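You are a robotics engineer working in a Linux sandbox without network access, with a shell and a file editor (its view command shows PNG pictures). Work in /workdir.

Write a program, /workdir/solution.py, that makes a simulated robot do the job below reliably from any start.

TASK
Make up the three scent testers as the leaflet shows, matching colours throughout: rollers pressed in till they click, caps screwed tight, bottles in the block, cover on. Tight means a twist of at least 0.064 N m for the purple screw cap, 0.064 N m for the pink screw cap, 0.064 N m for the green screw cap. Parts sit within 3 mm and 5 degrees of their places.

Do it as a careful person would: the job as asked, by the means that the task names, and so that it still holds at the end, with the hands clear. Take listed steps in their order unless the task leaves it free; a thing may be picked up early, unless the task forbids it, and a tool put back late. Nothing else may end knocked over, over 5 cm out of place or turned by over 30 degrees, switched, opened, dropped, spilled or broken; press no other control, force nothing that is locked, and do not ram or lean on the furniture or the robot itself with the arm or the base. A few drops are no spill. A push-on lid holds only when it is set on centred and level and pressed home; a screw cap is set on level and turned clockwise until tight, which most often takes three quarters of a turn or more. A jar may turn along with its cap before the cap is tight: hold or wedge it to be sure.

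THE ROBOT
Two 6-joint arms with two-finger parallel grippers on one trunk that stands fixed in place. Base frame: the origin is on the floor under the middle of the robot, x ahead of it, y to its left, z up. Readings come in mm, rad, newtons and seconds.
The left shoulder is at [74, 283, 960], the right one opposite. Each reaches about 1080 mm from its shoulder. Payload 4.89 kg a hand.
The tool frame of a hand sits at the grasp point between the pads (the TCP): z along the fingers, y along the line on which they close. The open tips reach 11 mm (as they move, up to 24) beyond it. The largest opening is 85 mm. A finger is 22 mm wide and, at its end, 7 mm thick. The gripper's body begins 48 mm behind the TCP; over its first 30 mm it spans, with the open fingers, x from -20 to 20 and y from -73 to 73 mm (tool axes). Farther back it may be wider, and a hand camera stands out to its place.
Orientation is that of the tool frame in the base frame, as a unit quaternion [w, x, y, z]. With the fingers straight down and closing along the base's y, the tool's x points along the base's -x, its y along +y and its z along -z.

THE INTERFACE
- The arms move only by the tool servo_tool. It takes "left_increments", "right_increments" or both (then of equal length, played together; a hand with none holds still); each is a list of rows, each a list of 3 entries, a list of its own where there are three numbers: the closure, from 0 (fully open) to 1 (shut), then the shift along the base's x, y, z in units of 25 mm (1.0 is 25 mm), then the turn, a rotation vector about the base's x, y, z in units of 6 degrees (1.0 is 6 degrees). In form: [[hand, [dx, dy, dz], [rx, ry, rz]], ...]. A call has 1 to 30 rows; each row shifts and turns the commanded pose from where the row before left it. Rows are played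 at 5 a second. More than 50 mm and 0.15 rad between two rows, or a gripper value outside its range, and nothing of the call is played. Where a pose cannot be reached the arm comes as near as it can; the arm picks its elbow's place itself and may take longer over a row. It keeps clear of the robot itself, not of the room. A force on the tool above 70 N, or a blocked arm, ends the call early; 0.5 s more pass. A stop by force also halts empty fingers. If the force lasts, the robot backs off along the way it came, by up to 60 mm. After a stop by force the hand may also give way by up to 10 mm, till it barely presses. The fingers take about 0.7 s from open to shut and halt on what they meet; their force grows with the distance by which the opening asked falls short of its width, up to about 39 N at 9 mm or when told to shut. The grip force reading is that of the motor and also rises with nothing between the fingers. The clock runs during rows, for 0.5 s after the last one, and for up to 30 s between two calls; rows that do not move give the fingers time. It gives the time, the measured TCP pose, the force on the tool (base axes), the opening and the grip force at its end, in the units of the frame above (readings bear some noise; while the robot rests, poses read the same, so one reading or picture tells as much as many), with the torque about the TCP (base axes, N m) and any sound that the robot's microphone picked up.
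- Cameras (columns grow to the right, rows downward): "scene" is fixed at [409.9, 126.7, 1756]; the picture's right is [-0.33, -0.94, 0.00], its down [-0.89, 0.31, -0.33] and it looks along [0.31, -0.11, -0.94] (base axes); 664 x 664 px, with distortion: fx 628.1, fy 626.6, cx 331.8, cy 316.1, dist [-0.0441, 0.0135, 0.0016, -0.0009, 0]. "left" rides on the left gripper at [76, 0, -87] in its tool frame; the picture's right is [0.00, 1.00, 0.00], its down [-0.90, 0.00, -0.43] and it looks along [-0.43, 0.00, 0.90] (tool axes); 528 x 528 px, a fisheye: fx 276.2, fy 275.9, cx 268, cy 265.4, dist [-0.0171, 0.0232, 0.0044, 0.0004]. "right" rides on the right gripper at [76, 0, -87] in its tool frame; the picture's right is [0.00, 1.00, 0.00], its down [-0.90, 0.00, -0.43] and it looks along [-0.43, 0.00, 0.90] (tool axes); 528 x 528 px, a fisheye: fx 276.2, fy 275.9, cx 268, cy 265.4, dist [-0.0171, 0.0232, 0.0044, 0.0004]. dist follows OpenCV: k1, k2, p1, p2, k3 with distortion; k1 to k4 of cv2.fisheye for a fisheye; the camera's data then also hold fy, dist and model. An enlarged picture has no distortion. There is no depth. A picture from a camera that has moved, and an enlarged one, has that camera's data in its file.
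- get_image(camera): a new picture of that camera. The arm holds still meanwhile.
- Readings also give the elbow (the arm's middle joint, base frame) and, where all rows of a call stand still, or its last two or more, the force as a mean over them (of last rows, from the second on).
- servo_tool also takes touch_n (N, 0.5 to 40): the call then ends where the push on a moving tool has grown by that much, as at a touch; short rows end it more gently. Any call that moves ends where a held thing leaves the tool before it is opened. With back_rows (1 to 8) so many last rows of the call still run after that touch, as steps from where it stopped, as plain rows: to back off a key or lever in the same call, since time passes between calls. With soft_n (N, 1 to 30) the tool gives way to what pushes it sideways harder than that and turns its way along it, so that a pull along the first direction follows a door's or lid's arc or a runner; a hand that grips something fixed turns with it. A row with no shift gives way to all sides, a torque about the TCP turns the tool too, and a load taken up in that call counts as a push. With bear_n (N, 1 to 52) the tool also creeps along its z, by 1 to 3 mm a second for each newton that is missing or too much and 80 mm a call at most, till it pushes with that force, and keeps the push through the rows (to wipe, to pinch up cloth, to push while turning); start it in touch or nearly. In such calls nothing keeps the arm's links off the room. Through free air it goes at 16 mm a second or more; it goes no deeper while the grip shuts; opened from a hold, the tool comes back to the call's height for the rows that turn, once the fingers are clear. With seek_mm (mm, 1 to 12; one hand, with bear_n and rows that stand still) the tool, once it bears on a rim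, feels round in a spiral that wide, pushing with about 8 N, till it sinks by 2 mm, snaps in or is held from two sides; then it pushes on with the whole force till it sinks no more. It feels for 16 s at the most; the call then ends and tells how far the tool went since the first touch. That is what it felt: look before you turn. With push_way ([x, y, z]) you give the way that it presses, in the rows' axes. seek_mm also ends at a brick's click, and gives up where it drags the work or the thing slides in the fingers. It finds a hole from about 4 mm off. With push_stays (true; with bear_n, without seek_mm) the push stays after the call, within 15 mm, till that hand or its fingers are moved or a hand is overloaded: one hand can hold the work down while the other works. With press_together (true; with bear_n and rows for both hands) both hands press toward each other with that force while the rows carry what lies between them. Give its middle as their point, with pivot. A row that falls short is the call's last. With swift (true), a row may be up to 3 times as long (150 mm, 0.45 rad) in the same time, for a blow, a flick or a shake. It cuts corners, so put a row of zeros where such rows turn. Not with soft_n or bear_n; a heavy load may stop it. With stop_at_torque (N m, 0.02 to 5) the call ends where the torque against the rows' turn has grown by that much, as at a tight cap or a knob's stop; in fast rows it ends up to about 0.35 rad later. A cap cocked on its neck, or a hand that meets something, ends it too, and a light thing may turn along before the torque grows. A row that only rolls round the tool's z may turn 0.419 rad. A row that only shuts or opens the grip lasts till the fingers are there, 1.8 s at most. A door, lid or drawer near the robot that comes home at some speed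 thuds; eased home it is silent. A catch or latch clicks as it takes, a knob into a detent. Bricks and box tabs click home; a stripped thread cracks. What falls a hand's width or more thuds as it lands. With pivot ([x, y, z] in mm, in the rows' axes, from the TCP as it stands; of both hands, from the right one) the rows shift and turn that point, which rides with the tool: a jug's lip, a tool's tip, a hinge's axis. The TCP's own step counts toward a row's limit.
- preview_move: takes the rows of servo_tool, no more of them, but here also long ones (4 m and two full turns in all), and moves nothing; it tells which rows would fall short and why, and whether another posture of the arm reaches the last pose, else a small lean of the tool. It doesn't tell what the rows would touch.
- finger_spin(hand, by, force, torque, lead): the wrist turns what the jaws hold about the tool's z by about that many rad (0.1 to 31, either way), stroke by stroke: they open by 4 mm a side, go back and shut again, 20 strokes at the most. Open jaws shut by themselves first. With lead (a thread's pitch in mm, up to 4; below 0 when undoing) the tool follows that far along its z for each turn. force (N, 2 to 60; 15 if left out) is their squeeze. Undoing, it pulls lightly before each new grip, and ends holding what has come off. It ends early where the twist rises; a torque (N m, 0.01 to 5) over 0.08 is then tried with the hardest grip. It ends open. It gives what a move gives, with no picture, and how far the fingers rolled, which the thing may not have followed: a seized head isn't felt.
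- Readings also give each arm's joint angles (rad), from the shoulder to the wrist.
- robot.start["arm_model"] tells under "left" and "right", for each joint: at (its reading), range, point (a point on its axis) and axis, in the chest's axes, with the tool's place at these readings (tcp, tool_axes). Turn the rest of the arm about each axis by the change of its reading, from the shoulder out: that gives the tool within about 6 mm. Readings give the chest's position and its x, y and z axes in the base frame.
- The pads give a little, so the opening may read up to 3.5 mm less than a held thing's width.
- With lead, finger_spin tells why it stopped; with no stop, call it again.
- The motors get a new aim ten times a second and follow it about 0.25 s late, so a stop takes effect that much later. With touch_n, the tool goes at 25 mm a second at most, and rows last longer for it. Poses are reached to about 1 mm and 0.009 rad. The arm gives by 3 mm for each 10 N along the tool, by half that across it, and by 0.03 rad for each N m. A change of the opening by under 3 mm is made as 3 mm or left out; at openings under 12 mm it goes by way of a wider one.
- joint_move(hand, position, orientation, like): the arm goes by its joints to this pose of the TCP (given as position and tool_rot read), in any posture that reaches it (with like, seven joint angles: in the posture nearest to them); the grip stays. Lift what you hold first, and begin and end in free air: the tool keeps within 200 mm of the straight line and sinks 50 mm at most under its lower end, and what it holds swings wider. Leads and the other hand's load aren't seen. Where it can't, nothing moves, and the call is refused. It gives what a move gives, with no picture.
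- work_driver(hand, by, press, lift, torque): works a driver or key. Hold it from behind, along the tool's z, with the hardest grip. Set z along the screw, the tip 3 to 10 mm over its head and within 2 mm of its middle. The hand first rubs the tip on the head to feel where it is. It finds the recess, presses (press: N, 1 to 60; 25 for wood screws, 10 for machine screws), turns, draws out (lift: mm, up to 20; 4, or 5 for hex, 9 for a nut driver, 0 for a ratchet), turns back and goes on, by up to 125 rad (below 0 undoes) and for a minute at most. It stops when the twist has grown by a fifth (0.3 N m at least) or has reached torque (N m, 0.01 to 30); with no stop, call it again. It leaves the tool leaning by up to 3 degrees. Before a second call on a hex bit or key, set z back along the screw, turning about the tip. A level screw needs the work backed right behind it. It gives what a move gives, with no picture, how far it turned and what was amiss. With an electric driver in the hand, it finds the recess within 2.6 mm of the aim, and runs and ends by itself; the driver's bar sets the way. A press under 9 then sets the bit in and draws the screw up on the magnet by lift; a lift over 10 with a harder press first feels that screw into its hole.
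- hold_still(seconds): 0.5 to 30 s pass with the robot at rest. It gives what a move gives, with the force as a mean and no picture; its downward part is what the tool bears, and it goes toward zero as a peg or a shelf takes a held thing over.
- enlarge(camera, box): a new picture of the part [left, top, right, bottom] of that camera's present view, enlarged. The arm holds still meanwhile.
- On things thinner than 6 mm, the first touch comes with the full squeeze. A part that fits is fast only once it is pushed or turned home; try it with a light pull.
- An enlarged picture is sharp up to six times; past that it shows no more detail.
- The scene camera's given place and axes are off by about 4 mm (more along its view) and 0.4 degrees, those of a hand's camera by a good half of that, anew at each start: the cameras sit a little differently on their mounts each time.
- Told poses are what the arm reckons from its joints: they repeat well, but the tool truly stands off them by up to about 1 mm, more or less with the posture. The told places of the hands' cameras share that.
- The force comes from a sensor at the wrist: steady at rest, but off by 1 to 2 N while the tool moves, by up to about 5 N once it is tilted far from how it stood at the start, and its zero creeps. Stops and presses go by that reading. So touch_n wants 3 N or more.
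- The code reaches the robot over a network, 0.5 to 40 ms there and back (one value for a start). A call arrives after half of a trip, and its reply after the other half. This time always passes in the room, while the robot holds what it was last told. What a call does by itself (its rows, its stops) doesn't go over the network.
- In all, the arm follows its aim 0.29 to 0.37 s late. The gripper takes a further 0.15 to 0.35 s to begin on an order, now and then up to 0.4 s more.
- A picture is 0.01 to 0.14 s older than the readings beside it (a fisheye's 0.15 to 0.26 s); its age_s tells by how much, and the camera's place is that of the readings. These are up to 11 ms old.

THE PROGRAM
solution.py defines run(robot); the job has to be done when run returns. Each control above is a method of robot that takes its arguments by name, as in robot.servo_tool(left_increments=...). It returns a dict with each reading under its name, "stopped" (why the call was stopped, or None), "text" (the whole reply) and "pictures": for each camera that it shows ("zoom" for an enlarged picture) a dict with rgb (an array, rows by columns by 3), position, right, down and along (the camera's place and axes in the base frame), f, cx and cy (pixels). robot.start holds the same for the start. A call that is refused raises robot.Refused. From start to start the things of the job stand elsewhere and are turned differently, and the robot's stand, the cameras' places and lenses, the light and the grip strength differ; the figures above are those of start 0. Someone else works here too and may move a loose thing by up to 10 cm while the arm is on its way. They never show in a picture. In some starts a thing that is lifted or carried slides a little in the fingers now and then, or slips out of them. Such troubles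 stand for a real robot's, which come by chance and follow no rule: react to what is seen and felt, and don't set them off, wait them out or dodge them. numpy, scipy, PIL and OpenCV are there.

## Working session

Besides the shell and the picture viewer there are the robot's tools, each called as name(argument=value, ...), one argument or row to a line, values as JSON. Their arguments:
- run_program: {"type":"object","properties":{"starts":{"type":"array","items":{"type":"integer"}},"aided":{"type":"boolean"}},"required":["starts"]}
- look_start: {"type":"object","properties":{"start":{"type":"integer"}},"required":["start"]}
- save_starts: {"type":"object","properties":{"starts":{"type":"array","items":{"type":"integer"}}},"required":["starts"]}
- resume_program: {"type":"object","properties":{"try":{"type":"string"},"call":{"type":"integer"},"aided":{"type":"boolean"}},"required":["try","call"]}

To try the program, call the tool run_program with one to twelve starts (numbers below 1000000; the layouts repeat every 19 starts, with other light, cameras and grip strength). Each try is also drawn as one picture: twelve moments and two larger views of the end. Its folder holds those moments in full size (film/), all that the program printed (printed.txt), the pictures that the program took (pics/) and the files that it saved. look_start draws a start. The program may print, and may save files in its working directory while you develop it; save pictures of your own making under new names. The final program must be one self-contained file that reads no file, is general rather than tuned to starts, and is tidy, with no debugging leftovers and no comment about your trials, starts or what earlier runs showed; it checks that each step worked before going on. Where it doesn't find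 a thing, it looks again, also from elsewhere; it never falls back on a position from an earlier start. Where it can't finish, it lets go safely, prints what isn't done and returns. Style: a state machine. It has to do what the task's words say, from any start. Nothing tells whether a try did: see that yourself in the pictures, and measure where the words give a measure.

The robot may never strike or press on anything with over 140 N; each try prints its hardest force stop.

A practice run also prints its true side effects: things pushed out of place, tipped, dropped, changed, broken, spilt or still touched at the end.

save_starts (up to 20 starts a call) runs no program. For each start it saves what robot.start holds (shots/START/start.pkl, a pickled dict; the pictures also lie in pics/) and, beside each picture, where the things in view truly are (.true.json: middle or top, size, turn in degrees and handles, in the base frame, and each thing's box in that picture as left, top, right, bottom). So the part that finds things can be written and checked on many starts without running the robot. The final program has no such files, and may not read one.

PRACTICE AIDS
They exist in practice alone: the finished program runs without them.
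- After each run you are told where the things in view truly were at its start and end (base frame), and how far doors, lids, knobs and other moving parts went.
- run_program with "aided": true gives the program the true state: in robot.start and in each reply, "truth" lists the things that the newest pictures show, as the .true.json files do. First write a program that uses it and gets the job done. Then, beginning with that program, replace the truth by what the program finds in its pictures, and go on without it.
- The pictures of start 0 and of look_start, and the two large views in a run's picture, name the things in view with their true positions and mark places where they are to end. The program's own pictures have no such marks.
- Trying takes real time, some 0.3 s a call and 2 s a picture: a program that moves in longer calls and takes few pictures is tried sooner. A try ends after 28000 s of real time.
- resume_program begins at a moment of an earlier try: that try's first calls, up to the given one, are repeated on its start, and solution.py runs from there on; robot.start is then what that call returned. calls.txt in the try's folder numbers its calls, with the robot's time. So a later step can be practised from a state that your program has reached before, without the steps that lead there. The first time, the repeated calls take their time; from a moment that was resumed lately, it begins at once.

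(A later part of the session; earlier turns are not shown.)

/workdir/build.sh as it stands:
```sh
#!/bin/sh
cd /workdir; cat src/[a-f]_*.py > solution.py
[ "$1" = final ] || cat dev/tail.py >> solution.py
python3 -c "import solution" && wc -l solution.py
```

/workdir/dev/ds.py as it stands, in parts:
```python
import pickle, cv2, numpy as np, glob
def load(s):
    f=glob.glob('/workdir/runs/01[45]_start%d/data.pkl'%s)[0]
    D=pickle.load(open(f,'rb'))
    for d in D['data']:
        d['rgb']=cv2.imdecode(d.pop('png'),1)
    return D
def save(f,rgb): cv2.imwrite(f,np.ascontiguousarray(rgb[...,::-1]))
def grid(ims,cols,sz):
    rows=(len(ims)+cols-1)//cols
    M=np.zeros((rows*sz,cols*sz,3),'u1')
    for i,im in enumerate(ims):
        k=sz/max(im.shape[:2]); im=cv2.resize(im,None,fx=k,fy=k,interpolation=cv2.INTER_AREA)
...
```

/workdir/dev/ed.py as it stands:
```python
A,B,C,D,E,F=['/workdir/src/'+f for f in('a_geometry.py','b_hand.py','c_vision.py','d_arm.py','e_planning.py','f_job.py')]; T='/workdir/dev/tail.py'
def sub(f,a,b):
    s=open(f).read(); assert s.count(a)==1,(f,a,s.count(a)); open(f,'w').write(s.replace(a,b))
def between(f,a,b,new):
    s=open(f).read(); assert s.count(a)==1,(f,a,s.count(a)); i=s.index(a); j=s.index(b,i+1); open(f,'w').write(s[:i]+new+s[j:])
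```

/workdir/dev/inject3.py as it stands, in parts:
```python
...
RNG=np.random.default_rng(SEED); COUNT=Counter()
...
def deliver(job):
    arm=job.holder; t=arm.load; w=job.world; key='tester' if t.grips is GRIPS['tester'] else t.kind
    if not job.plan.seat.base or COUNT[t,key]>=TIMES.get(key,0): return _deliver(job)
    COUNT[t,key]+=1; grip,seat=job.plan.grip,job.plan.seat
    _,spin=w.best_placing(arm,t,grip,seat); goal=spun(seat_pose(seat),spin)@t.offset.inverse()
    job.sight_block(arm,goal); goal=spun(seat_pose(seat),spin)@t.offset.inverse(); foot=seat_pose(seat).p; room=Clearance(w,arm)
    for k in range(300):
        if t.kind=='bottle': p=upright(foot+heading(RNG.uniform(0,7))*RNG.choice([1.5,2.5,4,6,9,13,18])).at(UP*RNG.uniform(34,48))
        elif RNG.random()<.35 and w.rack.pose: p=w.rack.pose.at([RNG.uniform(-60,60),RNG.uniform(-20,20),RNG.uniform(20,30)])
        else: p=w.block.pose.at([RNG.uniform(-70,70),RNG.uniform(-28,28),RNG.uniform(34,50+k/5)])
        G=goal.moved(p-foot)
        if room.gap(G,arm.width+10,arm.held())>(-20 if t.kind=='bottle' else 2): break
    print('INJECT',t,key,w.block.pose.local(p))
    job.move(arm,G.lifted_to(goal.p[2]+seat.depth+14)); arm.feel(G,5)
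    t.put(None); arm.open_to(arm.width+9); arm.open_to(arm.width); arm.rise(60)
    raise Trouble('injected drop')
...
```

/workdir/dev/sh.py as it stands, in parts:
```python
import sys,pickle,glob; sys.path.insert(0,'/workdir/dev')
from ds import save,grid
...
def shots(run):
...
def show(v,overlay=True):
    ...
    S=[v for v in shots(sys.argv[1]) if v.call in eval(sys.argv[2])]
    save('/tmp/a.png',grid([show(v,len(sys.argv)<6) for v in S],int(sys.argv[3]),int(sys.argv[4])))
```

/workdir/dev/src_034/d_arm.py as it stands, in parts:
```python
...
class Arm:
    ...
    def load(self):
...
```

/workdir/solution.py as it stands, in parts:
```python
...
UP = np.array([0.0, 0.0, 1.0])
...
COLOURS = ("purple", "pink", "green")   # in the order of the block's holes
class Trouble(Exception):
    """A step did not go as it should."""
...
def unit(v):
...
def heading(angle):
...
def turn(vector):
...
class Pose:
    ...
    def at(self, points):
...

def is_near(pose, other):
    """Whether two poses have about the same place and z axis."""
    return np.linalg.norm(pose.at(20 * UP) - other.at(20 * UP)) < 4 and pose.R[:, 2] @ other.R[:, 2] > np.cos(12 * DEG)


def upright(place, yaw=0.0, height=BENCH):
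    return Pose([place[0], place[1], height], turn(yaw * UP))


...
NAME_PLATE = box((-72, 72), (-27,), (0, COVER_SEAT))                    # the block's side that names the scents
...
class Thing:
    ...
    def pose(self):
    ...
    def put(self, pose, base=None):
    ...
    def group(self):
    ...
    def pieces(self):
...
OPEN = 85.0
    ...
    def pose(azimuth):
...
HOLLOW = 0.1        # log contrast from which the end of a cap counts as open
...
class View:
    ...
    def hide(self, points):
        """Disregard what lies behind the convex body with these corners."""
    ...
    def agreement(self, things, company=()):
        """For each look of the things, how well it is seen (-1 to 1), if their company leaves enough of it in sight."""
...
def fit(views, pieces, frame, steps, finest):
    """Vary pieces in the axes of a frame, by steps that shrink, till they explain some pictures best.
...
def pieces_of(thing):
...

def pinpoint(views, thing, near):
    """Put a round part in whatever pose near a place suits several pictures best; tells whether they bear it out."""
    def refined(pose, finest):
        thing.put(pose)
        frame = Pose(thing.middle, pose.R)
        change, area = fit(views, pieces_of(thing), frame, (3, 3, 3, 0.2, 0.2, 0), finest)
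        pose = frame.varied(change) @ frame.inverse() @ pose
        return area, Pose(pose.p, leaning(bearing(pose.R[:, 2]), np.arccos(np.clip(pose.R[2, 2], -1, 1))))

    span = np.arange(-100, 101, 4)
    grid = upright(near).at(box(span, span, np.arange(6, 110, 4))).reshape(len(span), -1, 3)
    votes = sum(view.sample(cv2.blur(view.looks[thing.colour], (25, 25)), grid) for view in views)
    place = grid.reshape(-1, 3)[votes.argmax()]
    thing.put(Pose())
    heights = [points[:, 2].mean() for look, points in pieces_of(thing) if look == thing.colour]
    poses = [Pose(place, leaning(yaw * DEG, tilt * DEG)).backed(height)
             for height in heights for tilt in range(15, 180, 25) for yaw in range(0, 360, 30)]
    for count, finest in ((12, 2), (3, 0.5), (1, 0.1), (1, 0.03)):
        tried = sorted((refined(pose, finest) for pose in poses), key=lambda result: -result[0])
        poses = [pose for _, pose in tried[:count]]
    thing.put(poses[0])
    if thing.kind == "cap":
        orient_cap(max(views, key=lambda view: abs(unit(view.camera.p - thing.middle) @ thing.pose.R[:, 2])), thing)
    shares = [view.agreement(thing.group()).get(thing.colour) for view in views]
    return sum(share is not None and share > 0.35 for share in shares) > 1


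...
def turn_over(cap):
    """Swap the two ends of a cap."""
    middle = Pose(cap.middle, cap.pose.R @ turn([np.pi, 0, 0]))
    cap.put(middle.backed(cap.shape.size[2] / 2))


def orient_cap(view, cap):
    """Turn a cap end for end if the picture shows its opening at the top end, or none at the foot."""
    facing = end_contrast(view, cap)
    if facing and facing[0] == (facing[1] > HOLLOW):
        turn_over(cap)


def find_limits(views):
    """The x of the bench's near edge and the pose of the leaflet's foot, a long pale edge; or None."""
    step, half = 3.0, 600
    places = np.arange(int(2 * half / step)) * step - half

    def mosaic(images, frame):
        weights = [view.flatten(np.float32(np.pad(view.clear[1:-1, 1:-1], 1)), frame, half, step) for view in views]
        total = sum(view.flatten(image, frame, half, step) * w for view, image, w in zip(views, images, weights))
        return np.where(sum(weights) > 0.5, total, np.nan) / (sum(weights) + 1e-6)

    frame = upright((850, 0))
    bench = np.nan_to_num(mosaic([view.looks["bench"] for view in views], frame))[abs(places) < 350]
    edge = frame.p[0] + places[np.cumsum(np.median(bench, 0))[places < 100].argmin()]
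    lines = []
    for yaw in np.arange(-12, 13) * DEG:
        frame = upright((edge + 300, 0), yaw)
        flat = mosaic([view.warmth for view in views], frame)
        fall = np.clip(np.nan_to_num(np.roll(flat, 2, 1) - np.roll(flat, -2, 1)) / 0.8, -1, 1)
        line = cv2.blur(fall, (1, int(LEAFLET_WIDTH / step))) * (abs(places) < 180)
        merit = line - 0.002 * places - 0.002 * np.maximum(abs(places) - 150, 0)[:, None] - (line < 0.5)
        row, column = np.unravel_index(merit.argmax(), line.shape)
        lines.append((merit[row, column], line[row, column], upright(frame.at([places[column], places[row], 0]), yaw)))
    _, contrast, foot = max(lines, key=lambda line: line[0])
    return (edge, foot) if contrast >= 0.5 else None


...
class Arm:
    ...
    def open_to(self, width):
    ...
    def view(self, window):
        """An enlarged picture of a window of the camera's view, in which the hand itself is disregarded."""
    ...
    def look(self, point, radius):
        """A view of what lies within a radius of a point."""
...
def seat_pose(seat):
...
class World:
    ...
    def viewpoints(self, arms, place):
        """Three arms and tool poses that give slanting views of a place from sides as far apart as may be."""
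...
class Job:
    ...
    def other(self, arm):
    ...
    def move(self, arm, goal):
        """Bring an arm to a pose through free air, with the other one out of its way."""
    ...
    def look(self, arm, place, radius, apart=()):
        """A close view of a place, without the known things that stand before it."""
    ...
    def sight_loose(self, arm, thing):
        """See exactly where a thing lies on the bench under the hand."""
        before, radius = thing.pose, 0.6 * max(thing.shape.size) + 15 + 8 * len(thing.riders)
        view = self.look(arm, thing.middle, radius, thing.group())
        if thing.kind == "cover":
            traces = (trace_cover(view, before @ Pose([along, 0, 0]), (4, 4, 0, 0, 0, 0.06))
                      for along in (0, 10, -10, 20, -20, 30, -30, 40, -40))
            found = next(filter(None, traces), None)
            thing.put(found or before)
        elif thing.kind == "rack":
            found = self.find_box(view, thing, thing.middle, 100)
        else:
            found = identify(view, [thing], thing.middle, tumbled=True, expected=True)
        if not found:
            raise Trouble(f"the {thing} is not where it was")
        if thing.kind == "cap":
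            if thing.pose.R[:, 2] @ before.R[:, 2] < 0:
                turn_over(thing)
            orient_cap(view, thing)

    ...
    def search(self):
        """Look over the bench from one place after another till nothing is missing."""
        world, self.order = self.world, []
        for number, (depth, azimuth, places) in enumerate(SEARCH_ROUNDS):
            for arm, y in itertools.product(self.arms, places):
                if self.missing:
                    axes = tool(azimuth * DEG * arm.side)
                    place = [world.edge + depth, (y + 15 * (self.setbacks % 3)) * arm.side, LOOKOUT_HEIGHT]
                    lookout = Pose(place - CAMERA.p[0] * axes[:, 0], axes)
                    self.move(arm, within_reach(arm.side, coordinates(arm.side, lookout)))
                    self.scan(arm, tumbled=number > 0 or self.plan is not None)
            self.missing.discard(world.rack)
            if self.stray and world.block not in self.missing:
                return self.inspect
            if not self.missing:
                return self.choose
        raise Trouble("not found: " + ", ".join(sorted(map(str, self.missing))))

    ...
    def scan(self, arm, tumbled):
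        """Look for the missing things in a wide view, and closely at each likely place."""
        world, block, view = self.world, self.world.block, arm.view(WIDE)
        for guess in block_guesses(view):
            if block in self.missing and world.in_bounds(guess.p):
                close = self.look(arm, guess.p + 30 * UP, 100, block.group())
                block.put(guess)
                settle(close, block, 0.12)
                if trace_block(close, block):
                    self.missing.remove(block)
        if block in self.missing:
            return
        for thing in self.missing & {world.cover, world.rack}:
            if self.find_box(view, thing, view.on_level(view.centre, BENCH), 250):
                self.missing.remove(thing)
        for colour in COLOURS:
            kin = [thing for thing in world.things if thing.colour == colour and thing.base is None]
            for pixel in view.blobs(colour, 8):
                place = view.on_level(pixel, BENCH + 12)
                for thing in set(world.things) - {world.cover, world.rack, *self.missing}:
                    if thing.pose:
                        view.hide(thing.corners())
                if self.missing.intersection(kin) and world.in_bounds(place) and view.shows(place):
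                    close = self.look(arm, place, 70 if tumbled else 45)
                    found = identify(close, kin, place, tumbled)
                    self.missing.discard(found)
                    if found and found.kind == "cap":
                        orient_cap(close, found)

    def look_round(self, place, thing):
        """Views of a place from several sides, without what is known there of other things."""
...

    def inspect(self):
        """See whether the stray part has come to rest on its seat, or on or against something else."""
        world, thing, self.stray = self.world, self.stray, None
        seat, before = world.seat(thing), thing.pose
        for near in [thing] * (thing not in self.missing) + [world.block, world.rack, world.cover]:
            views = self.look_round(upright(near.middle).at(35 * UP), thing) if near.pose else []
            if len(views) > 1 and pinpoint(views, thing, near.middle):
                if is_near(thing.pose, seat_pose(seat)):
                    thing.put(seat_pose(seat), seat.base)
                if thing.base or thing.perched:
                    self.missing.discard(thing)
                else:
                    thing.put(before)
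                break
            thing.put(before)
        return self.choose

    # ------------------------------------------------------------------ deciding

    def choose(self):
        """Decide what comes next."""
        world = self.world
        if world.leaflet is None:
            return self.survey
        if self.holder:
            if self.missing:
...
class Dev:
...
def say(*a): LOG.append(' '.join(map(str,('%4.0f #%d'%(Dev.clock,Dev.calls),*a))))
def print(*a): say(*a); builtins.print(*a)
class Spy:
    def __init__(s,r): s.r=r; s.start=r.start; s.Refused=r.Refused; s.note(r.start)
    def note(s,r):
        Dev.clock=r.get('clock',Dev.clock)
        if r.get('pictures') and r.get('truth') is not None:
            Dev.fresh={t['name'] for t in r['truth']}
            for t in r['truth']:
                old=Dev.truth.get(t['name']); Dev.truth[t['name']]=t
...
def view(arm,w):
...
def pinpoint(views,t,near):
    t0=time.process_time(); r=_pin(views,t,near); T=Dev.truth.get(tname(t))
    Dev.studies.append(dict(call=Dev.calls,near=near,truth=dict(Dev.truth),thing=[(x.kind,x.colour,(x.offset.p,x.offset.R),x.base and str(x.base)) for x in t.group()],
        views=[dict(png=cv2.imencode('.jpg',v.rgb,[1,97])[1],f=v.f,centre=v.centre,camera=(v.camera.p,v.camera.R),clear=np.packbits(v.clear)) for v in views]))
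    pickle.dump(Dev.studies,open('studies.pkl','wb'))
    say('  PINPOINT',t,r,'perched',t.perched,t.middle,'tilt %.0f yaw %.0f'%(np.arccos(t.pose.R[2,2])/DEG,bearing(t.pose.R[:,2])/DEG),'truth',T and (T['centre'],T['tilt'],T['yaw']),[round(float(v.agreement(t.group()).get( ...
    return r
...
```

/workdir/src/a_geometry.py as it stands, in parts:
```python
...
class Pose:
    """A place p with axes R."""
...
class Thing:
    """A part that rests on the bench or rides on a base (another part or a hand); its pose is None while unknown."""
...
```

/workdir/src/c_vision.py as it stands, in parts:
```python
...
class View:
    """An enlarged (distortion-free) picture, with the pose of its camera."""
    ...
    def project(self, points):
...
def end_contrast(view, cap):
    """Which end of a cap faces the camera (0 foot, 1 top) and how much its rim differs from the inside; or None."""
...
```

```bash
cd /workdir && grep -E "hover (pink|green) cap" runs/038_start107/log.txt | sed 's/np.float..//g' | cut -c1-150; cat > dev/st.py <<'E'
import sys; sys.path.insert(0,'/workdir/dev')
from sh import *
def studies(run):
    out=[]
    for d in pickle.load(open(glob.glob('/workdir/runs/%s*/studies.pkl'%run)[0],'rb')):
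        V=[]
        for e in d['views']:
            v=View(dict(rgb=cv2.imdecode(e['png'],1),f=e['f'],cx=e['centre'][0],cy=e['centre'][1]),Pose(*e['camera']))
            v.clear=np.unpackbits(e['clear'])[:v.clear.size].reshape(v.clear.shape); v.run=run; v.tag=''; v.call=d['call']; V.append(v)
        T={}
        for k,c,p,b in d['thing']:
            t=Thing(k,c); t.offset=Pose(*p); t.base=T.get(b); T[str(t)]=t
            if t.base: t.base.riders.append(t)
        for v in V: v.things=list(T.values())
        d['V'],d['t']=V,list(T.values())[0]; out.append(d)
    return out
E
python3 - <<'E'
import sys; sys.path.insert(0,'/workdir/dev')
from st import *
S=studies('038')
ims=[]
def crop(v,t):
    u,w=v.project(t.middle).astype(int); r=int(v.f*28/np.linalg.norm(t.middle-v.camera.p)); im=np.pad(show(v,False),((r,r),(r,r),(0,0)))[w:w+2*r,u:u+2*r]
    im=cv2.resize(im,(240,240),interpolation=cv2.INTER_CUBIC); e=end_contrast(v,t); cv2.putText(im,'%d %s'%(v.call,e and '%d %.2f'%e),(4,18),0,.6,(255,255,255),2); return im
for d in S:
    if d['call'] in (427,1101,1160,575): ims+=[crop(v,d['t']) for v in d['V']]
for v in shots('038'):
    if v.tag=='loose' and v.things[0].kind=='cap' and not v.things[0].lying: ims.append(crop(v,v.things[0]))
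save('/tmp/a.png',grid(ims[:24],6,200))
E
```

```text
1293 #384   hover pink cap err [-0.6 -1.3  0.5] -1 tilt 90 {'pi': 0.89} (0, (0.5116134))
1304 #388   hover pink cap err [-0.3 -1.3  0.5] -1 tilt 90 {'pi': 0.99} (1, (0.054940168))
1422 #452   hover pink cap err [-0.7  0.2  0.5] 0 tilt 0 {'pi': 0.91} (0, (0.12799726))
1434 #456   hover pink cap err [ 1.3 -0.3  0.5] 0 tilt 0 {'pi': 0.98} (1, (0.007153177))
1444 #460   hover pink cap err [-0.4  0.4  0.5] 0 tilt 0 {'pi': 0.96} (1, (0.081680045))
1500 #495   hover pink cap err [-2.  -1.  -0.5] 90 tilt 90 {'pi': 0.87} (0, (0.5128952))
1557 #527   hover pink cap err [-2.1 -0.9 -0.5] 90 tilt 90 {'pi': 0.86} (0, (0.35605553))
1566 #531   hover pink cap err [-0.4  0.5 -0.5] 90 tilt 90 {'pi': 0.96} (1, (0.0290538))
1670 #582   hover pink cap err [-13.5  67.2   0.5] 0 tilt 180 {'pi': -1.0} (0, (0.014671215))
1729 #610   hover pink cap err [ 1.7 -0.9  0.5] 0 tilt 180 {'pi': 0.96} None
1757 #628   hover pink cap err [ 1.6  1.2 -0.5] -90 tilt 90 {'pi': 0.99} (1, (0.03779989))
2319 #948   hover green cap err [ 1.2  0.1 -0.5] -90 tilt 90 {'gr': 0.95} None
2349 #967   hover green cap err [-1.5 -0.7 -0.5] -90 tilt 90 {'gr': 0.78} (0, (0.22808395))
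2361 #971   hover green cap err [-0.2 -0.7 -0.5] -90 tilt 90 {'gr': 0.93} (1, (0.025197243))
2393 #991   hover green cap err [-0.7 -0.4 -0.5] -91 tilt 90 {'gr': 0.89} (1, (0.046817463))
2513 #1057   hover green cap err [-0.6 -0.2  0.5] 0 tilt 0 {'gr': 0.63} (0, (0.11869145))
2525 #1061   hover green cap err [ 1.9 -1.1  0.5] 0 tilt 0 {'gr': 0.88} (1, (0.011715253))
2536 #1065   hover green cap err [-0.2  0.2  0.5] 0 tilt 0 {'gr': 0.67} (1, (0.07837327))
2646 #1122   hover green cap err [ 0.8 -1.1  0.5] 0 tilt 0 {'gr': 0.14} (1, (0.025550492))
2757 #1184   hover green cap err [ 0.2 -0.  -0.5] 89 tilt 90 {'gr': 0.67} (0, (0.18704762))
2818 #1213   hover green cap err [-1.3 -0.3 -0.5] 89 tilt 90 {'gr': 0.63} (0, (0.29216537))
2831 #1217   hover green cap err [-2.  -1.2 -0.5] 89 tilt 90 {'gr': 0.95} (1, (0.04685242))
```

View /tmp/a.png

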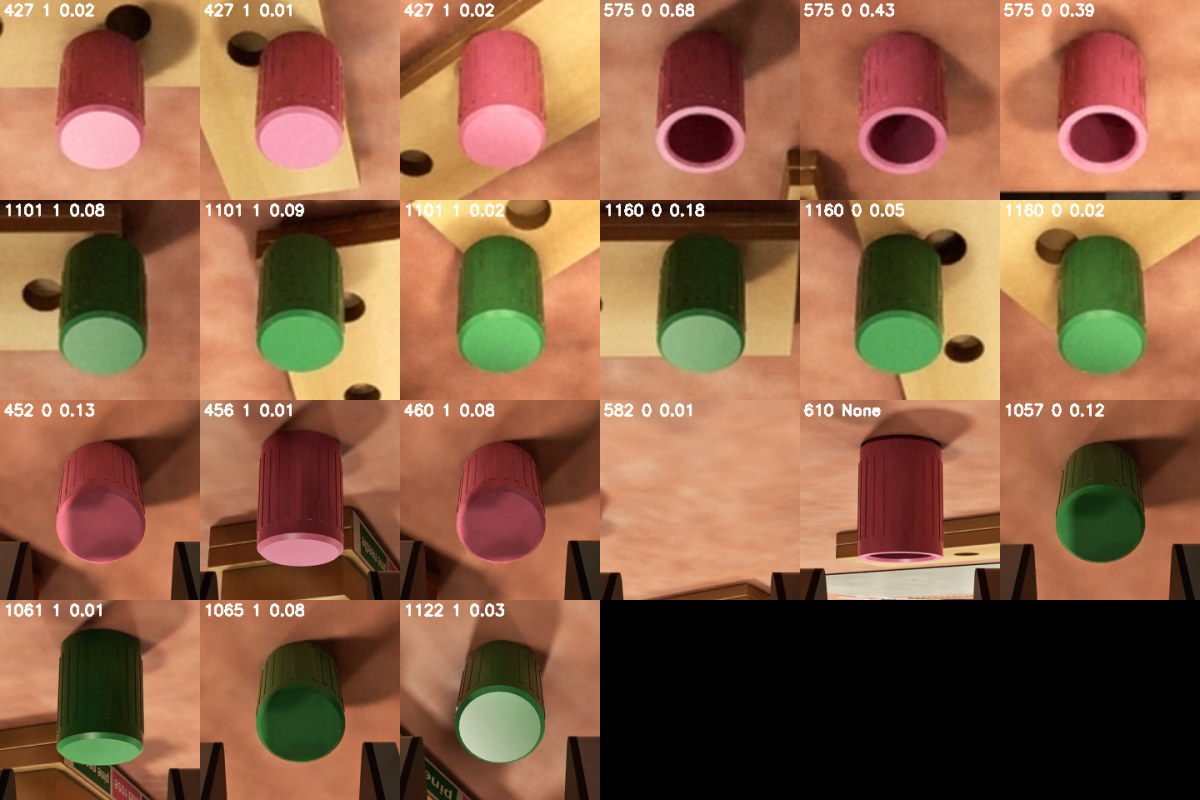

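```bash
cd /workdir && cat > /tmp/e3.py <<'E'
exec(open('/workdir/dev/ed.py').read())
between(C,'def orient_cap(view, cap):','def find_limits','''def orient_cap(views, cap):
    """Turn a cap end for end if most pictures show its opening at the top end, or none at the foot."""
    hollow = HOLLOW if cap.lying else 2 * HOLLOW   # shadows fall on an end that faces up
    ends = filter(None, (end_contrast(view, cap) for view in views))
    if sum(1 if end == (contrast > hollow) else -1 for end, contrast in ends) > 0:
        turn_over(cap)


''')
sub(C,'orient_cap(max(views, key=lambda view: abs(unit(view.camera.p - thing.middle) @ thing.pose.R[:, 2])), thing)','orient_cap(views, thing)')
sub(C,'''    middle = Pose(cap.middle, cap.pose.R @ turn([np.pi, 0, 0]))''','''    middle = Pose(cap.middle, cap.pose.R @ turn([np.pi, 0, 0]))''')
sub(F,'orient_cap(view, thing)','orient_cap([view], thing)')
sub(F,'orient_cap(close, found)','orient_cap([close], found)')
sub(F,'''        raise Trouble("not found: "''','''        self.setbacks += 3   # a whole search in vain weighs more
        raise Trouble("not found: "''')
s=open('/workdir/dev/inject3.py').read()
s=s.replace("print('INJECT'","say('INJECT'")
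s+='''
def print(*a):
    say(*a)
    if 'not found' in a[0]:
        COUNT['nf']+=1
        if COUNT['nf']>1: Dev.job.setbacks=999
    if 'injected' not in a[0]: builtins.print(*a)
'''
open('/workdir/dev/inject3.py','w').write(s)
E
python3 /tmp/e3.py && cat > dev/lg.sh <<'E'
#!/bin/sh
for f in runs/$1*/log.txt; do echo == $f; grep -E "PINPOINT|INJECT|Trouble|Error|to rest|Not done|thud" $f | grep -v "injected drop" | sed 's/ bottle/B/; s/perched/p/; s/PINPOINT/P/; s/\.0,/,/g; s/\.0\]/]/g; s/  */ /g; s/ [0-9]*s$//; s/^ *[0-9]* //; s/to rest.*//' | cut -c1-140 | head -${2:-50}; done
E
./build.sh && (echo "SEED=2; TIMES={'bottle':1,'roller':3}"; cat dev/inject3.py) >> solution.py && python3 -c "import solution"; awk 'length>120' src/*.py
```

```text
1907 solution.py
```

run_program(
  starts=[42,47],
  aided=true,
)

```text
start 42: the program ran to its end; ended at 2442 s after 1340 calls; force stops 0; side effects: none; picture: runs/039_start42/film.png
truly, at the start (base frame, mm): tester block middle [879.0, -42.0, 765.0], turned -101.0 degrees; purple tester bottle middle [712.0, -171.0, 779.0], turned -52.0 degrees; pink tester bottle middle [854.0, 280.0, 779.0], turned -35.0 degrees; green tester bottle middle [810.0, 226.0, 779.0], turned 177.0 degrees; clear cover middle [926.0, 290.0, 789.0], turned -89.0 degrees; purple roller middle [818.0, 78.0, 757.0], turned -160.0 degrees; purple screw cap middle [771.0, -316.0, 761.0], turned -135.0 degrees; pink roller middle [850.0, -278.0, 757.0], turned 79.0 degrees; pink screw cap middle [804.0, -159.0, 761.0], turned -28.0 degrees; green roller middle [884.0, -147.0, 757.0], turned 119.0 degrees; green screw cap middle [797.0, -63.0, 761.0], turned 111.0 degrees; roller rack middle [900.0, -240.0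, 756.0], turned -90.0 degrees
truly, at the end (base frame, mm): tester block middle [860.0, -34.0, 765.0], turned -75.0 degrees; purple tester bottle middle [850.0, 6.0, 787.0], turned -162.0 degrees; pink tester bottle middle [861.0, -34.0, 787.0], turned 33.0 degrees; green tester bottle middle [871.0, -74.0, 787.0], turned -168.0 degrees; clear cover middle [861.0, -34.0, 805.0], turned -75.0 degrees; purple roller middle [850.0, 6.0, 820.0], turned -60.0 degrees; purple screw cap middle [850.0, 6.0, 820.0], turned -175.0 degrees; pink roller middle [861.0, -34.0, 820.0], turned -78.0 degrees; pink screw cap middle [861.0, -34.0, 820.0], turned -44.0 degrees; green roller middle [871.0, -74.0, 820.0], turned -78.0 degrees; green screw cap middle [871.0, -74.0, 820.0], turned 144.0 degrees
truly, parts that move: spray button slides from 0 (shut) to 4 (open) mm: -0 at the start, -0 to -0 on the way, -0 at the end
Trouble: the purple bottle keeps lying otherwise than thought
Trouble: the pink roller is not where it was
The three testers are made up.

start 47: the program ran to its end; ended at 461 s after 253 calls; force stops 0; side effects: none; picture: runs/039_start47/film.png
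truly, at the start (base frame, mm): tester block middle [825.0, 130.0, 765.0], turned 99.0 degrees; purple tester bottle middle [748.0, -22.0, 779.0], turned -177.0 degrees; pink tester bottle middle [794.0, -2.0, 779.0], turned 65.0 degrees; green tester bottle middle [858.0, -51.0, 779.0], turned -45.0 degrees; clear cover middle [771.0, 272.0, 789.0], turned 20.0 degrees; purple roller middle [747.0, -89.0, 757.0], turned -44.0 degrees; purple screw cap middle [727.0, -299.0, 761.0], turned -111.0 degrees; pink roller middle [705.0, -404.0, 757.0], turned -47.0 degrees; pink screw cap middle [799.0, -68.0, 761.0], turned 27.0 degrees; green roller middle [679.0, -231.0, 757.0], turned -95.0 degrees; green screw cap middle [712.0, 51.0, 761.0], turned 47.0 degrees; roller rack middle [850.0, -240.0, 756.0], turned -90.0 degrees
truly, at the end (base frame, mm): tester block middle [825.0, 130.0, 765.0], turned 98.0 degrees; purple tester bottle middle [748.0, -22.0, 779.0], turned -177.0 degrees; pink tester bottle middle [794.0, -2.0, 779.0], turned 65.0 degrees; green tester bottle middle [818.0, 171.0, 787.0], turned -163.0 degrees; clear cover middle [771.0, 272.0, 789.0], turned 20.0 degrees; purple roller middle [747.0, -89.0, 757.0], turned -44.0 degrees; purple screw cap middle [727.0, -299.0, 761.0], turned -111.0 degrees; pink roller middle [705.0, -404.0, 757.0], turned -47.0 degrees; pink screw cap middle [799.0, -68.0, 761.0], turned 27.0 degrees; green roller middle [679.0, -231.0, 757.0], turned -95.0 degrees; green screw cap middle [712.0, 51.0, 761.0], turned 47.0 degrees; roller rack middle [850.0, -240.0, 756.0], turned -90.0 degrees; metal sheet middle [1079.0, -388.0, 751.0], turned -93.0 degrees
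Trouble: not found: green bottle
Trouble: not found: green bottle
Not done: cover, purple bottle, pink bottle, green bottle, purple roller, pink roller, green roller, purple cap, pink cap, green cap
```

```bash
cd /workdir && dev/lg.sh 039 45
```

```text
== runs/039_start42/log.txt
#37 FETCH block right 0 21 
#69 INJECT pinkB bottle [-1.5 -0.4 45.4]
#106 P pinkB True p True [868.1 -32.9 791.4] tilt 89 yaw -56 truth ([868, -34, 792], 89, -145.0) [0.83, 0.91, 0.91]
#106 FETCH pinkB right 64 endwise8 42 
#123 FETCH block right 0 23 
#153 INJECT purpleB bottle [-43.6 3.7 42.4]
#189 P purpleB True p False [782.2 -7. 761.4] tilt 90 yaw -125 truth ([782, -8, 763], 90, 146.0) [0.92, 0.92, 0.77]
#202 FETCH purpleB right 116 endwise-8 33 
#208 FETCH purpleB left 90 endwise 35 
#212 Trouble: the purpleB keeps lying otherwise than thought
#244 P purpleB True p False [781.8 -7.1 761.3] tilt 91 yaw -124 truth ([782, -8, 763], 90, 146.0) [0.88, 0.89, 0.86]
#247 FETCH purpleB right 116 endwise-8 33 
#305 INJECT greenB bottle [59.8 2.7 34.8]
#338 P greenB True p True [874.9 -93.6 808.1] tilt 1 yaw -78 truth ([875, -94, 809], 0, -130.0) [0.67, 0.72, 0.86]
#338 FETCH greenB right 0 51 
#375 FETCH pink roller right 90 endwise 37 
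#405 INJECT pink roller roller [ 64.7 -24.7 38.3]
#439 P pink roller True p False [819.3 -97.2 757.2] tilt 97 yaw -123 truth ([819, -98, 757], 94, 150.0) [0.93, 0.66, 0.95]
#456 INJECT pink roller roller [146.9 -11.6 22.4]
#489 P pink roller True p False [ 862.7 -176.9 757.7] tilt 94 yaw -166 truth ([863, -177, 757], 94, 111.0) [0.84, 0.9, 0.87]
#500 INJECT pink roller roller [60.6 -8.2 47.2]
#534 P pink roller True p True [865.1 -96.5 791.7] tilt 136 yaw -155 truth ([864, -98, 792], 0, -32.0) [0.6, -9, 0.79]
#537 FETCH pink roller right 84 29 
#558 Trouble: the pink roller is not where it was
#587 P pink roller True p False [789.3 -30.7 757.3] tilt 96 yaw 26 truth ([789, -31, 757], 94, -63.0) [0.87, 0.76, 0.88]
#590 FETCH pink roller left 94 37 
#651 INJECT purple roller roller [-51.7 17.6 52. ]
#683 P purple roller True p False [924.1 56.2 756.5] tilt 94 yaw 36 truth ([924, 55, 757], 94, 125.0) [0.74, 0.85, 0.82]
#683 FETCH purple roller left 64 endwise-3 35 
#715 INJECT purple roller roller [-62. -16.2 41.2]
#748 P purple roller True p True [828.1 21.2 791.4] tilt 9 yaw 101 truth ([827, 21, 792], 0, -25.0) [0.89, 0.48, 0.87]
#748 FETCH purple roller left 0 44 
#777 INJECT purple roller roller [-55.8 -25.5 48.6]
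#811 P purple roller True p False [805.4 10.2 756.4] tilt 94 yaw -169 truth ([805, 9, 757], 94, -95.0) [0.86, 0.8, 0.73]
#856 INJECT green roller roller [ 62.6 -11. 41.9]
#888 P green roller True p True [861.1 -99.4 793.6] tilt 172 yaw -98 truth ([861, -100, 792], 0, -81.0) [0.7, -9, 0.9]
#893 FETCH green roller right -106 32 
#928 INJECT green roller roller [ 51.6 -14.4 70.8]
#958 P green roller True p False [ 809.5 -136.1 757. ] tilt 99 yaw -141 truth ([809, -137, 757], 94, -47.0) [0.74, 0.56, 0.8]
#970 INJECT green roller roller [183.9 -27.1 29.6]
#1003 P green roller True p False [ 838.5 -249.1 757.1] tilt 95 yaw -29 truth ([839, -249, 757], 94, -89.0) [0.62, 0.73, 0.6]
== runs/039_start47/log.txt
#50 INJECT greenB bottle [43.5 0.2 45.4]
#85 P greenB False p True [822.8 172.8 787.5] tilt 14 yaw -162 truth ([818, 171, 787], 0, -163.0) [0.06, -0.07, -0.12]
#97 P greenB False p True [ 964.3 -140.4 797.9] tilt 135 yaw 87 truth ([818, 171, 787], 0, -163.0) [-9, -9, -9]
#108 P greenB False p True [879. 243.7 870.2] tilt 80 yaw 95 truth ([818, 171, 787], 0, -163.0) [-9, -9, -9]
#155 Trouble: not found: greenB
#184 P greenB False p True [824. 172.9 787.8] tilt 20 yaw -166 truth ([818, 171, 787], 0, -163.0) [-0.26, -0.15, 0.6]
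#195 P greenB False p True [ 971. -132. 770.6] tilt 139 yaw 72 truth ([818, 171, 787], 0, -163.0) [0.62, -9, -9]
#206 P greenB False p True [877.5 239. 864.5] tilt 96 yaw -86 truth ([818, 171, 787], 0, -163.0) [-9, 0.02, -9]
#253 Trouble: not found: greenB
#253 Not done: cover, purpleB, pink bottle, green bottle, purple roller, pink roller, green roller, purple cap, pink cap, green cap
```

```bash
cd /workdir && cat > /tmp/e4.py <<'E'
exec(open('/workdir/dev/ed.py').read())
between(A,'def is_near(pose, other):','def upright(place','')
sub(C,'''def pinpoint(views, thing, near):
    """Put a round part in whatever pose near a place suits several pictures best; tells whether they bear it out."""''','''def evidence(views, thing):
    """How much of several pictures a round part explains, in square mm; zero unless two of them bear it out."""
    if sum(view.agreement(thing.group()).get(thing.colour, -1) > 0.35 for view in views) < 2:
        return 0
    return fit(views, pieces_of(thing), thing.pose, np.zeros(6), 2)[1]


def pinpoint(views, thing, near):
    """Put a round part in whatever pose near a place suits several pictures best; gives the evidence for it."""''')
sub(C,'''    shares = [view.agreement(thing.group()).get(thing.colour) for view in views]
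    return sum(share is not None and share > 0.35 for share in shares) > 1
''','''    return evidence(views, thing)
''')
between(F,'    def inspect(self):','    # ------------------------------------------------------------------ deciding','''    def inspect(self):
        """See whether the stray part has come to rest on its seat, or on or against something else."""
        world, thing, self.stray = self.world, self.stray, None
        seat, before = world.seat(thing), thing.pose
        for near in [thing] * (thing not in self.missing) + [world.block, world.rack, world.cover]:
            views = self.look_round(upright(near.middle).at(35 * UP), thing) if near.pose else []
            seated, free = 0, views and pinpoint(views, thing, near.middle)
            if free and thing.perched:
                before = thing.pose
                self.missing.discard(thing)
            if seat.base in world.block.group():
                thing.put(seat_pose(seat), seat.base)
                seated = evidence(views, thing)
            if seated > 0.9 * (free or 0):
                self.missing.discard(thing)
                break
            thing.put(before)
            if free:
                break
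        return self.choose

''')
sub(T,"say('  PINPOINT',t,r,","say('  PINPOINT',t,int(r),")
s=open(T).read()+'''_ev=evidence
def evidence(views,t):
    r=_ev(views,t)
    if t.base and r: say('  PINPOINT seat',int(r))
    return r
'''
open(T,'w').write(s)
E
python3 /tmp/e4.py; python3 - <<'E'
exec(open('/workdir/dev/ed.py').read())
between(F,'    def inspect(self):','    # ------------------------------------------------------------------ deciding','''    def inspect(self):
        """See whether the stray part has come to rest on its seat, or on or against something else."""
        world, thing, self.stray = self.world, self.stray, None
        seat, before = world.seat(thing), thing.pose
        supports = [thing] * (thing not in self.missing) + [world.block, world.rack, world.cover]
        for place in [upright(support.middle).at(35 * UP) for support in supports if support.pose]:
            views, seated = self.look_round(place, thing), 0
            if len(views) < 2:
                continue
            if seat.base in world.block.group():
                thing.put(seat_pose(seat), seat.base)
                seated = evidence(views, thing)
            free = pinpoint(views, thing, place)
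            if seated > 0.9 * free:
                thing.put(seat_pose(seat), seat.base)
            if thing.base or free and thing.perched:
                self.missing.discard(thing)
                break
            thing.put(before)
            if free:
                break
        return self.choose

''')
s=open('/workdir/dev/inject3.py').read()
s=s.replace("RNG.choice([1.5,2.5,4,6,9,13,18])","RNG.choice(OFFS)").replace("RNG.uniform(34,48)","RNG.uniform(*HIGH)")
s=s.replace("        elif RNG.random()<.35","        elif SEATED: p=foot+heading(RNG.uniform(0,7))*RNG.uniform(0,3)+UP*(seat.depth+RNG.uniform(-2,6))\n        elif RNG.random()<.35").replace("(-20 if t.kind=='bottle' else 2)","(-20 if t.kind=='bottle' or SEATED else 2)")
open('/workdir/dev/inject3.py','w').write(s)
E
./build.sh && (echo "SEED=3; TIMES={'bottle':2,'roller':1,'cap':1,'tester':2}; OFFS=[0,.5,1,1.5]; HIGH=(23,34); SEATED=True"; cat dev/inject3.py) >> solution.py && python3 -c "import solution"; awk 'length>120' src/*.py
```

```text
1919 solution.py
```

run_program(
  starts=[47,50],
  aided=true,
)

```text
start 47: the program ran to its end; ended at 827 s after 464 calls; force stops 0; side effects: none; picture: runs/040_start47/film.png
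truly, at the start (base frame, mm): tester block middle [825.0, 130.0, 765.0], turned 99.0 degrees; purple tester bottle middle [748.0, -22.0, 779.0], turned -177.0 degrees; pink tester bottle middle [794.0, -2.0, 779.0], turned 65.0 degrees; green tester bottle middle [858.0, -51.0, 779.0], turned -45.0 degrees; clear cover middle [771.0, 272.0, 789.0], turned 20.0 degrees; purple roller middle [747.0, -89.0, 757.0], turned -44.0 degrees; purple screw cap middle [727.0, -299.0, 761.0], turned -111.0 degrees; pink roller middle [705.0, -404.0, 757.0], turned -47.0 degrees; pink screw cap middle [799.0, -68.0, 761.0], turned 27.0 degrees; green roller middle [679.0, -231.0, 757.0], turned -95.0 degrees; green screw cap middle [712.0, 51.0, 761.0], turned 47.0 degrees; roller rack middle [850.0, -240.0, 756.0], turned -90.0 degrees
truly, at the end (base frame, mm): tester block middle [824.0, 129.0, 765.0], turned 98.0 degrees; purple tester bottle middle [830.0, 88.0, 787.0], turned 167.0 degrees; pink tester bottle middle [825.0, 129.0, 787.0], turned 51.0 degrees; green tester bottle middle [819.0, 171.0, 787.0], turned -169.0 degrees; clear cover middle [771.0, 272.0, 789.0], turned 20.0 degrees; purple roller middle [747.0, -89.0, 757.0], turned -44.0 degrees; purple screw cap middle [727.0, -299.0, 761.0], turned -111.0 degrees; pink roller middle [825.0, 130.0, 821.0], turned -72.0 degrees; pink screw cap middle [799.0, -68.0, 761.0], turned 27.0 degrees; green roller middle [819.0, 171.0, 820.0], turned -76.0 degrees; green screw cap middle [712.0, 51.0, 761.0], turned 47.0 degrees; roller rack middle [850.0, -240.0, 756.0], turned -90.0 degrees; metal sheet middle [1079.0, -388.0, 751.0], turned -93.0 degrees
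Trouble: not found: green roller
Trouble: not found: pink roller
Not done: cover, purple bottle, pink bottle, green bottle, purple roller, pink roller, purple cap, pink cap, green cap

start 50: the program ran to its end; ended at 1655 s after 986 calls; force stops 0; side effects: none; picture: runs/040_start50/film.png
truly, at the start (base frame, mm): tester block middle [753.0, -33.0, 765.0], turned 176.0 degrees; purple tester bottle middle [671.0, 51.0, 779.0], turned 15.0 degrees; pink tester bottle middle [794.0, 127.0, 779.0], turned -86.0 degrees; green tester bottle middle [683.0, 173.0, 779.0], turned -164.0 degrees; clear cover middle [726.0, 258.0, 789.0], turned -22.0 degrees; purple roller middle [794.0, -314.0, 757.0], turned -10.0 degrees; purple screw cap middle [669.0, -237.0, 761.0], turned -177.0 degrees; pink roller middle [835.0, -226.0, 757.0], turned -122.0 degrees; pink screw cap middle [649.0, -128.0, 761.0], turned -104.0 degrees; green roller middle [647.0, -12.0, 757.0], turned -118.0 degrees; green screw cap middle [740.0, 67.0, 761.0], turned -91.0 degrees; roller rack middle [800.0, -190.0, 756.0], turned -90.0 degrees
truly, at the end (base frame, mm): tester block middle [753.0, -33.0, 765.0], turned 176.0 degrees; purple tester bottle middle [795.0, -36.0, 787.0], turned -120.0 degrees; pink tester bottle middle [753.0, -33.0, 787.0], turned 118.0 degrees; green tester bottle middle [710.0, -31.0, 787.0], turned 42.0 degrees; clear cover middle [753.0, -33.0, 805.0], turned -4.0 degrees; purple roller middle [795.0, -36.0, 820.0], turned 61.0 degrees; purple screw cap middle [795.0, -36.0, 820.0], turned -33.0 degrees; pink roller middle [753.0, -33.0, 820.0], turned 133.0 degrees; pink screw cap middle [753.0, -33.0, 820.0],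 turned -146.0 degrees; green roller middle [710.0, -31.0, 820.0], turned 161.0 degrees; green screw cap middle [710.0, -31.0, 820.0], turned -151.0 degrees
truly, parts that move: spray button slides from 0 (shut) to 4 (open) mm: -0 at the start, -0 to -0 on the way, -0 at the end
The three testers are made up.
```

```bash
cd /workdir && dev/lg.sh 040 60 | grep -v INJECT | sed 's/ yaw [-0-9]*//'
```

```text
== runs/040_start47/log.txt
#85 P seat 1119
#85 P greenB 0 p True [821.4 172.2 787.6] tilt 11 truth ([818, 172, 787], 0, -169.0) [-0.09, 0.02, -0.15]
#131 P seat 1025
#131 P pinkB 0 p False [830.8 125.7 774.6] tilt 165 truth ([825, 129, 787], 0, 49.0) [0.13, -0.17, -0.24]
#176 P seat 1388
#176 P purpleB 0 p True [832.3 89.9 787.2] tilt 10 truth ([830, 88, 787], 0, 167.0) [-0.14, -0.15, -0.06]
#221 P green roller 0 p True [817.1 173.6 813.9] tilt 52 truth ([818, 171, 821], 0, -77.0) [-9, -9, 0.89]
#232 P green roller 0 p True [ 932.2 -145.3 793.5] tilt 49 truth ([818, 171, 821], 0, -77.0) [-9, 0.12, 0.98]
#242 P green roller 0 p True [815. 169.3 824.9] tilt 159 truth ([818, 171, 821], 0, -77.0) [-9, -9, 0.04]
#289 Trouble: not found: green roller
#316 P green roller 0 p True [816.6 174. 813.2] tilt 55 truth ([818, 171, 821], 0, -77.0) [-9, -9, 0.9]
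#326 P green roller 0 p True [ 931. -144. 791.] tilt 56 truth ([818, 171, 821], 0, -77.0) [1, 0.13, -9]
#337 P seat 98
#337 P green roller 0 p True [819.5 161.8 820. ] tilt 129 truth ([818, 171, 821], 0, -77.0) [-0.18, -9, -9]
#392 P pink roller 0 p True [824.5 129.6 820.7] tilt 3 truth ([825, 130, 821], 0, -72.0) [0.7, -9, -9]
#402 P pink roller 0 p True [ 746.3 -323.9 855.8] tilt 60 truth ([825, 130, 821], 0, -72.0) [-9, -9, -9]
#412 P pink roller 0 p True [664.5 180.4 852.2] tilt 59 truth ([825, 130, 821], 0, -72.0) [-9, -9, -9]
#464 Trouble: not found: pink roller
#464 Not done: cover, purpleB, pink bottle, green bottle, purple roller, pink roller, purple cap, pink cap, green cap
== runs/040_start50/log.txt
#125 P seat 1200
#125 P purpleB 0 p True [793.9 -31.7 788.1] tilt 15 truth ([795, -36, 787], 0, 10.0) [-0.26, -0.39, 0.3]
#188 P seat 1010
#188 P pinkB 0 p True [753.5 -30.8 787.2] tilt 8 truth ([753, -33, 787], 0, -101.0) [-0.33, -0.05, -0.09]
#239 P seat 1028
#239 P greenB 0 p True [709.7 -28.9 787.4] tilt 6 truth ([710, -31, 787], 0, -175.0) [-0.04, -0.05, -0.18]
#286 P seat 41
#286 P green roller 44 p True [709.9 -30.9 821. ] tilt 1 truth ([710, -31, 821], 0, -56.0) [0.41, -9, 0.69]
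#295 FETCH rack right 0 24 
#362 P seat 60
#362 P pink roller 73 p True [752.2 -33.3 821.6] tilt 2 truth ([752, -34, 821], 0, -97.0) [-9, 0.73, 0.88]
#362 FETCH pink roller left 0 49 
#410 FETCH purple roller right -94 43 
#471 P purple roller 569 p False [753.4 19.1 757.1] tilt 95 truth ([753, 19, 757], 94, -122.0) [0.74, 0.85, 0.82]
#471 FETCH purple roller left 116 endwise3 37 
#524 FETCH purple cap right -90 43 
#586 P seat 1329
#586 P purple cap 1416 p True [794.7 -35.8 824.6] tilt 1 truth ([794, -36, 825], 0, -81.0) [0.78, 0.79, 0.95]
#672 P seat 3723
#672 P purpleB 2889 p True [793.1 -34.1 787.7] tilt 4 truth ([794, -36, 787], 0, -120.0) [0.48, 0.46, 0.59]
#725 P seat 713
#725 P pink cap 765 p True [752.1 -32.5 825. ] tilt 1 truth ([752, -33, 825], 0, 175.0) [0.62, 0.82, 0.96]
#816 P seat 2489
#816 P pinkB 2257 p True [752.1 -31. 787.5] tilt 2 truth ([752, -33, 787], 0, 118.0) [0.76, 0.63, 0.62]
#862 P seat 362
#862 P green cap 366 p True [710.2 -30.5 824.5] tilt 1 truth ([711, -30, 825], 0, 171.0) [-9, 0.69, 0.74]
#953 P seat 2078
#953 P greenB 1581 p True [712.3 -30.7 787.2] tilt 5 truth ([710, -31, 787], 0, 42.0) [0.38, 0.5, 0.41]
```

```bash
cd /workdir && python3 - <<'E'
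exec(open('/workdir/dev/ed.py').read())
between(F,'    def look_round(self','    def inspect(self','''    def look_round(self, place, thing):
        """Views of a place from several sides, without the coloured pieces of the other things that are known."""
        world, views = self.world, []
        others = [other for other in world.things if other.pose and other not in {*self.missing, *thing.group()}]
        coloured = [points for other in others for look, points in other.pieces() if look in COLOURS]
        for arm, pose in world.viewpoints(self.arms, place):
            arm.open_to(OPEN)
            self.move(arm, pose)
            views.append(arm.look(place, 105))
            for points in (world.block.pose.at(NAME_PLATE), *coloured):
                views[-1].hide(points)
        return views

''')
E
./build.sh && (echo "SEED=4; TIMES={'roller':1}; OFFS=[0,.5,1,1.5]; HIGH=(23,34); SEATED=True"; cat dev/inject3.py) >> solution.py && python3 -c "import solution"; awk 'length>120' src/*.py
```

```text
1919 solution.py
```

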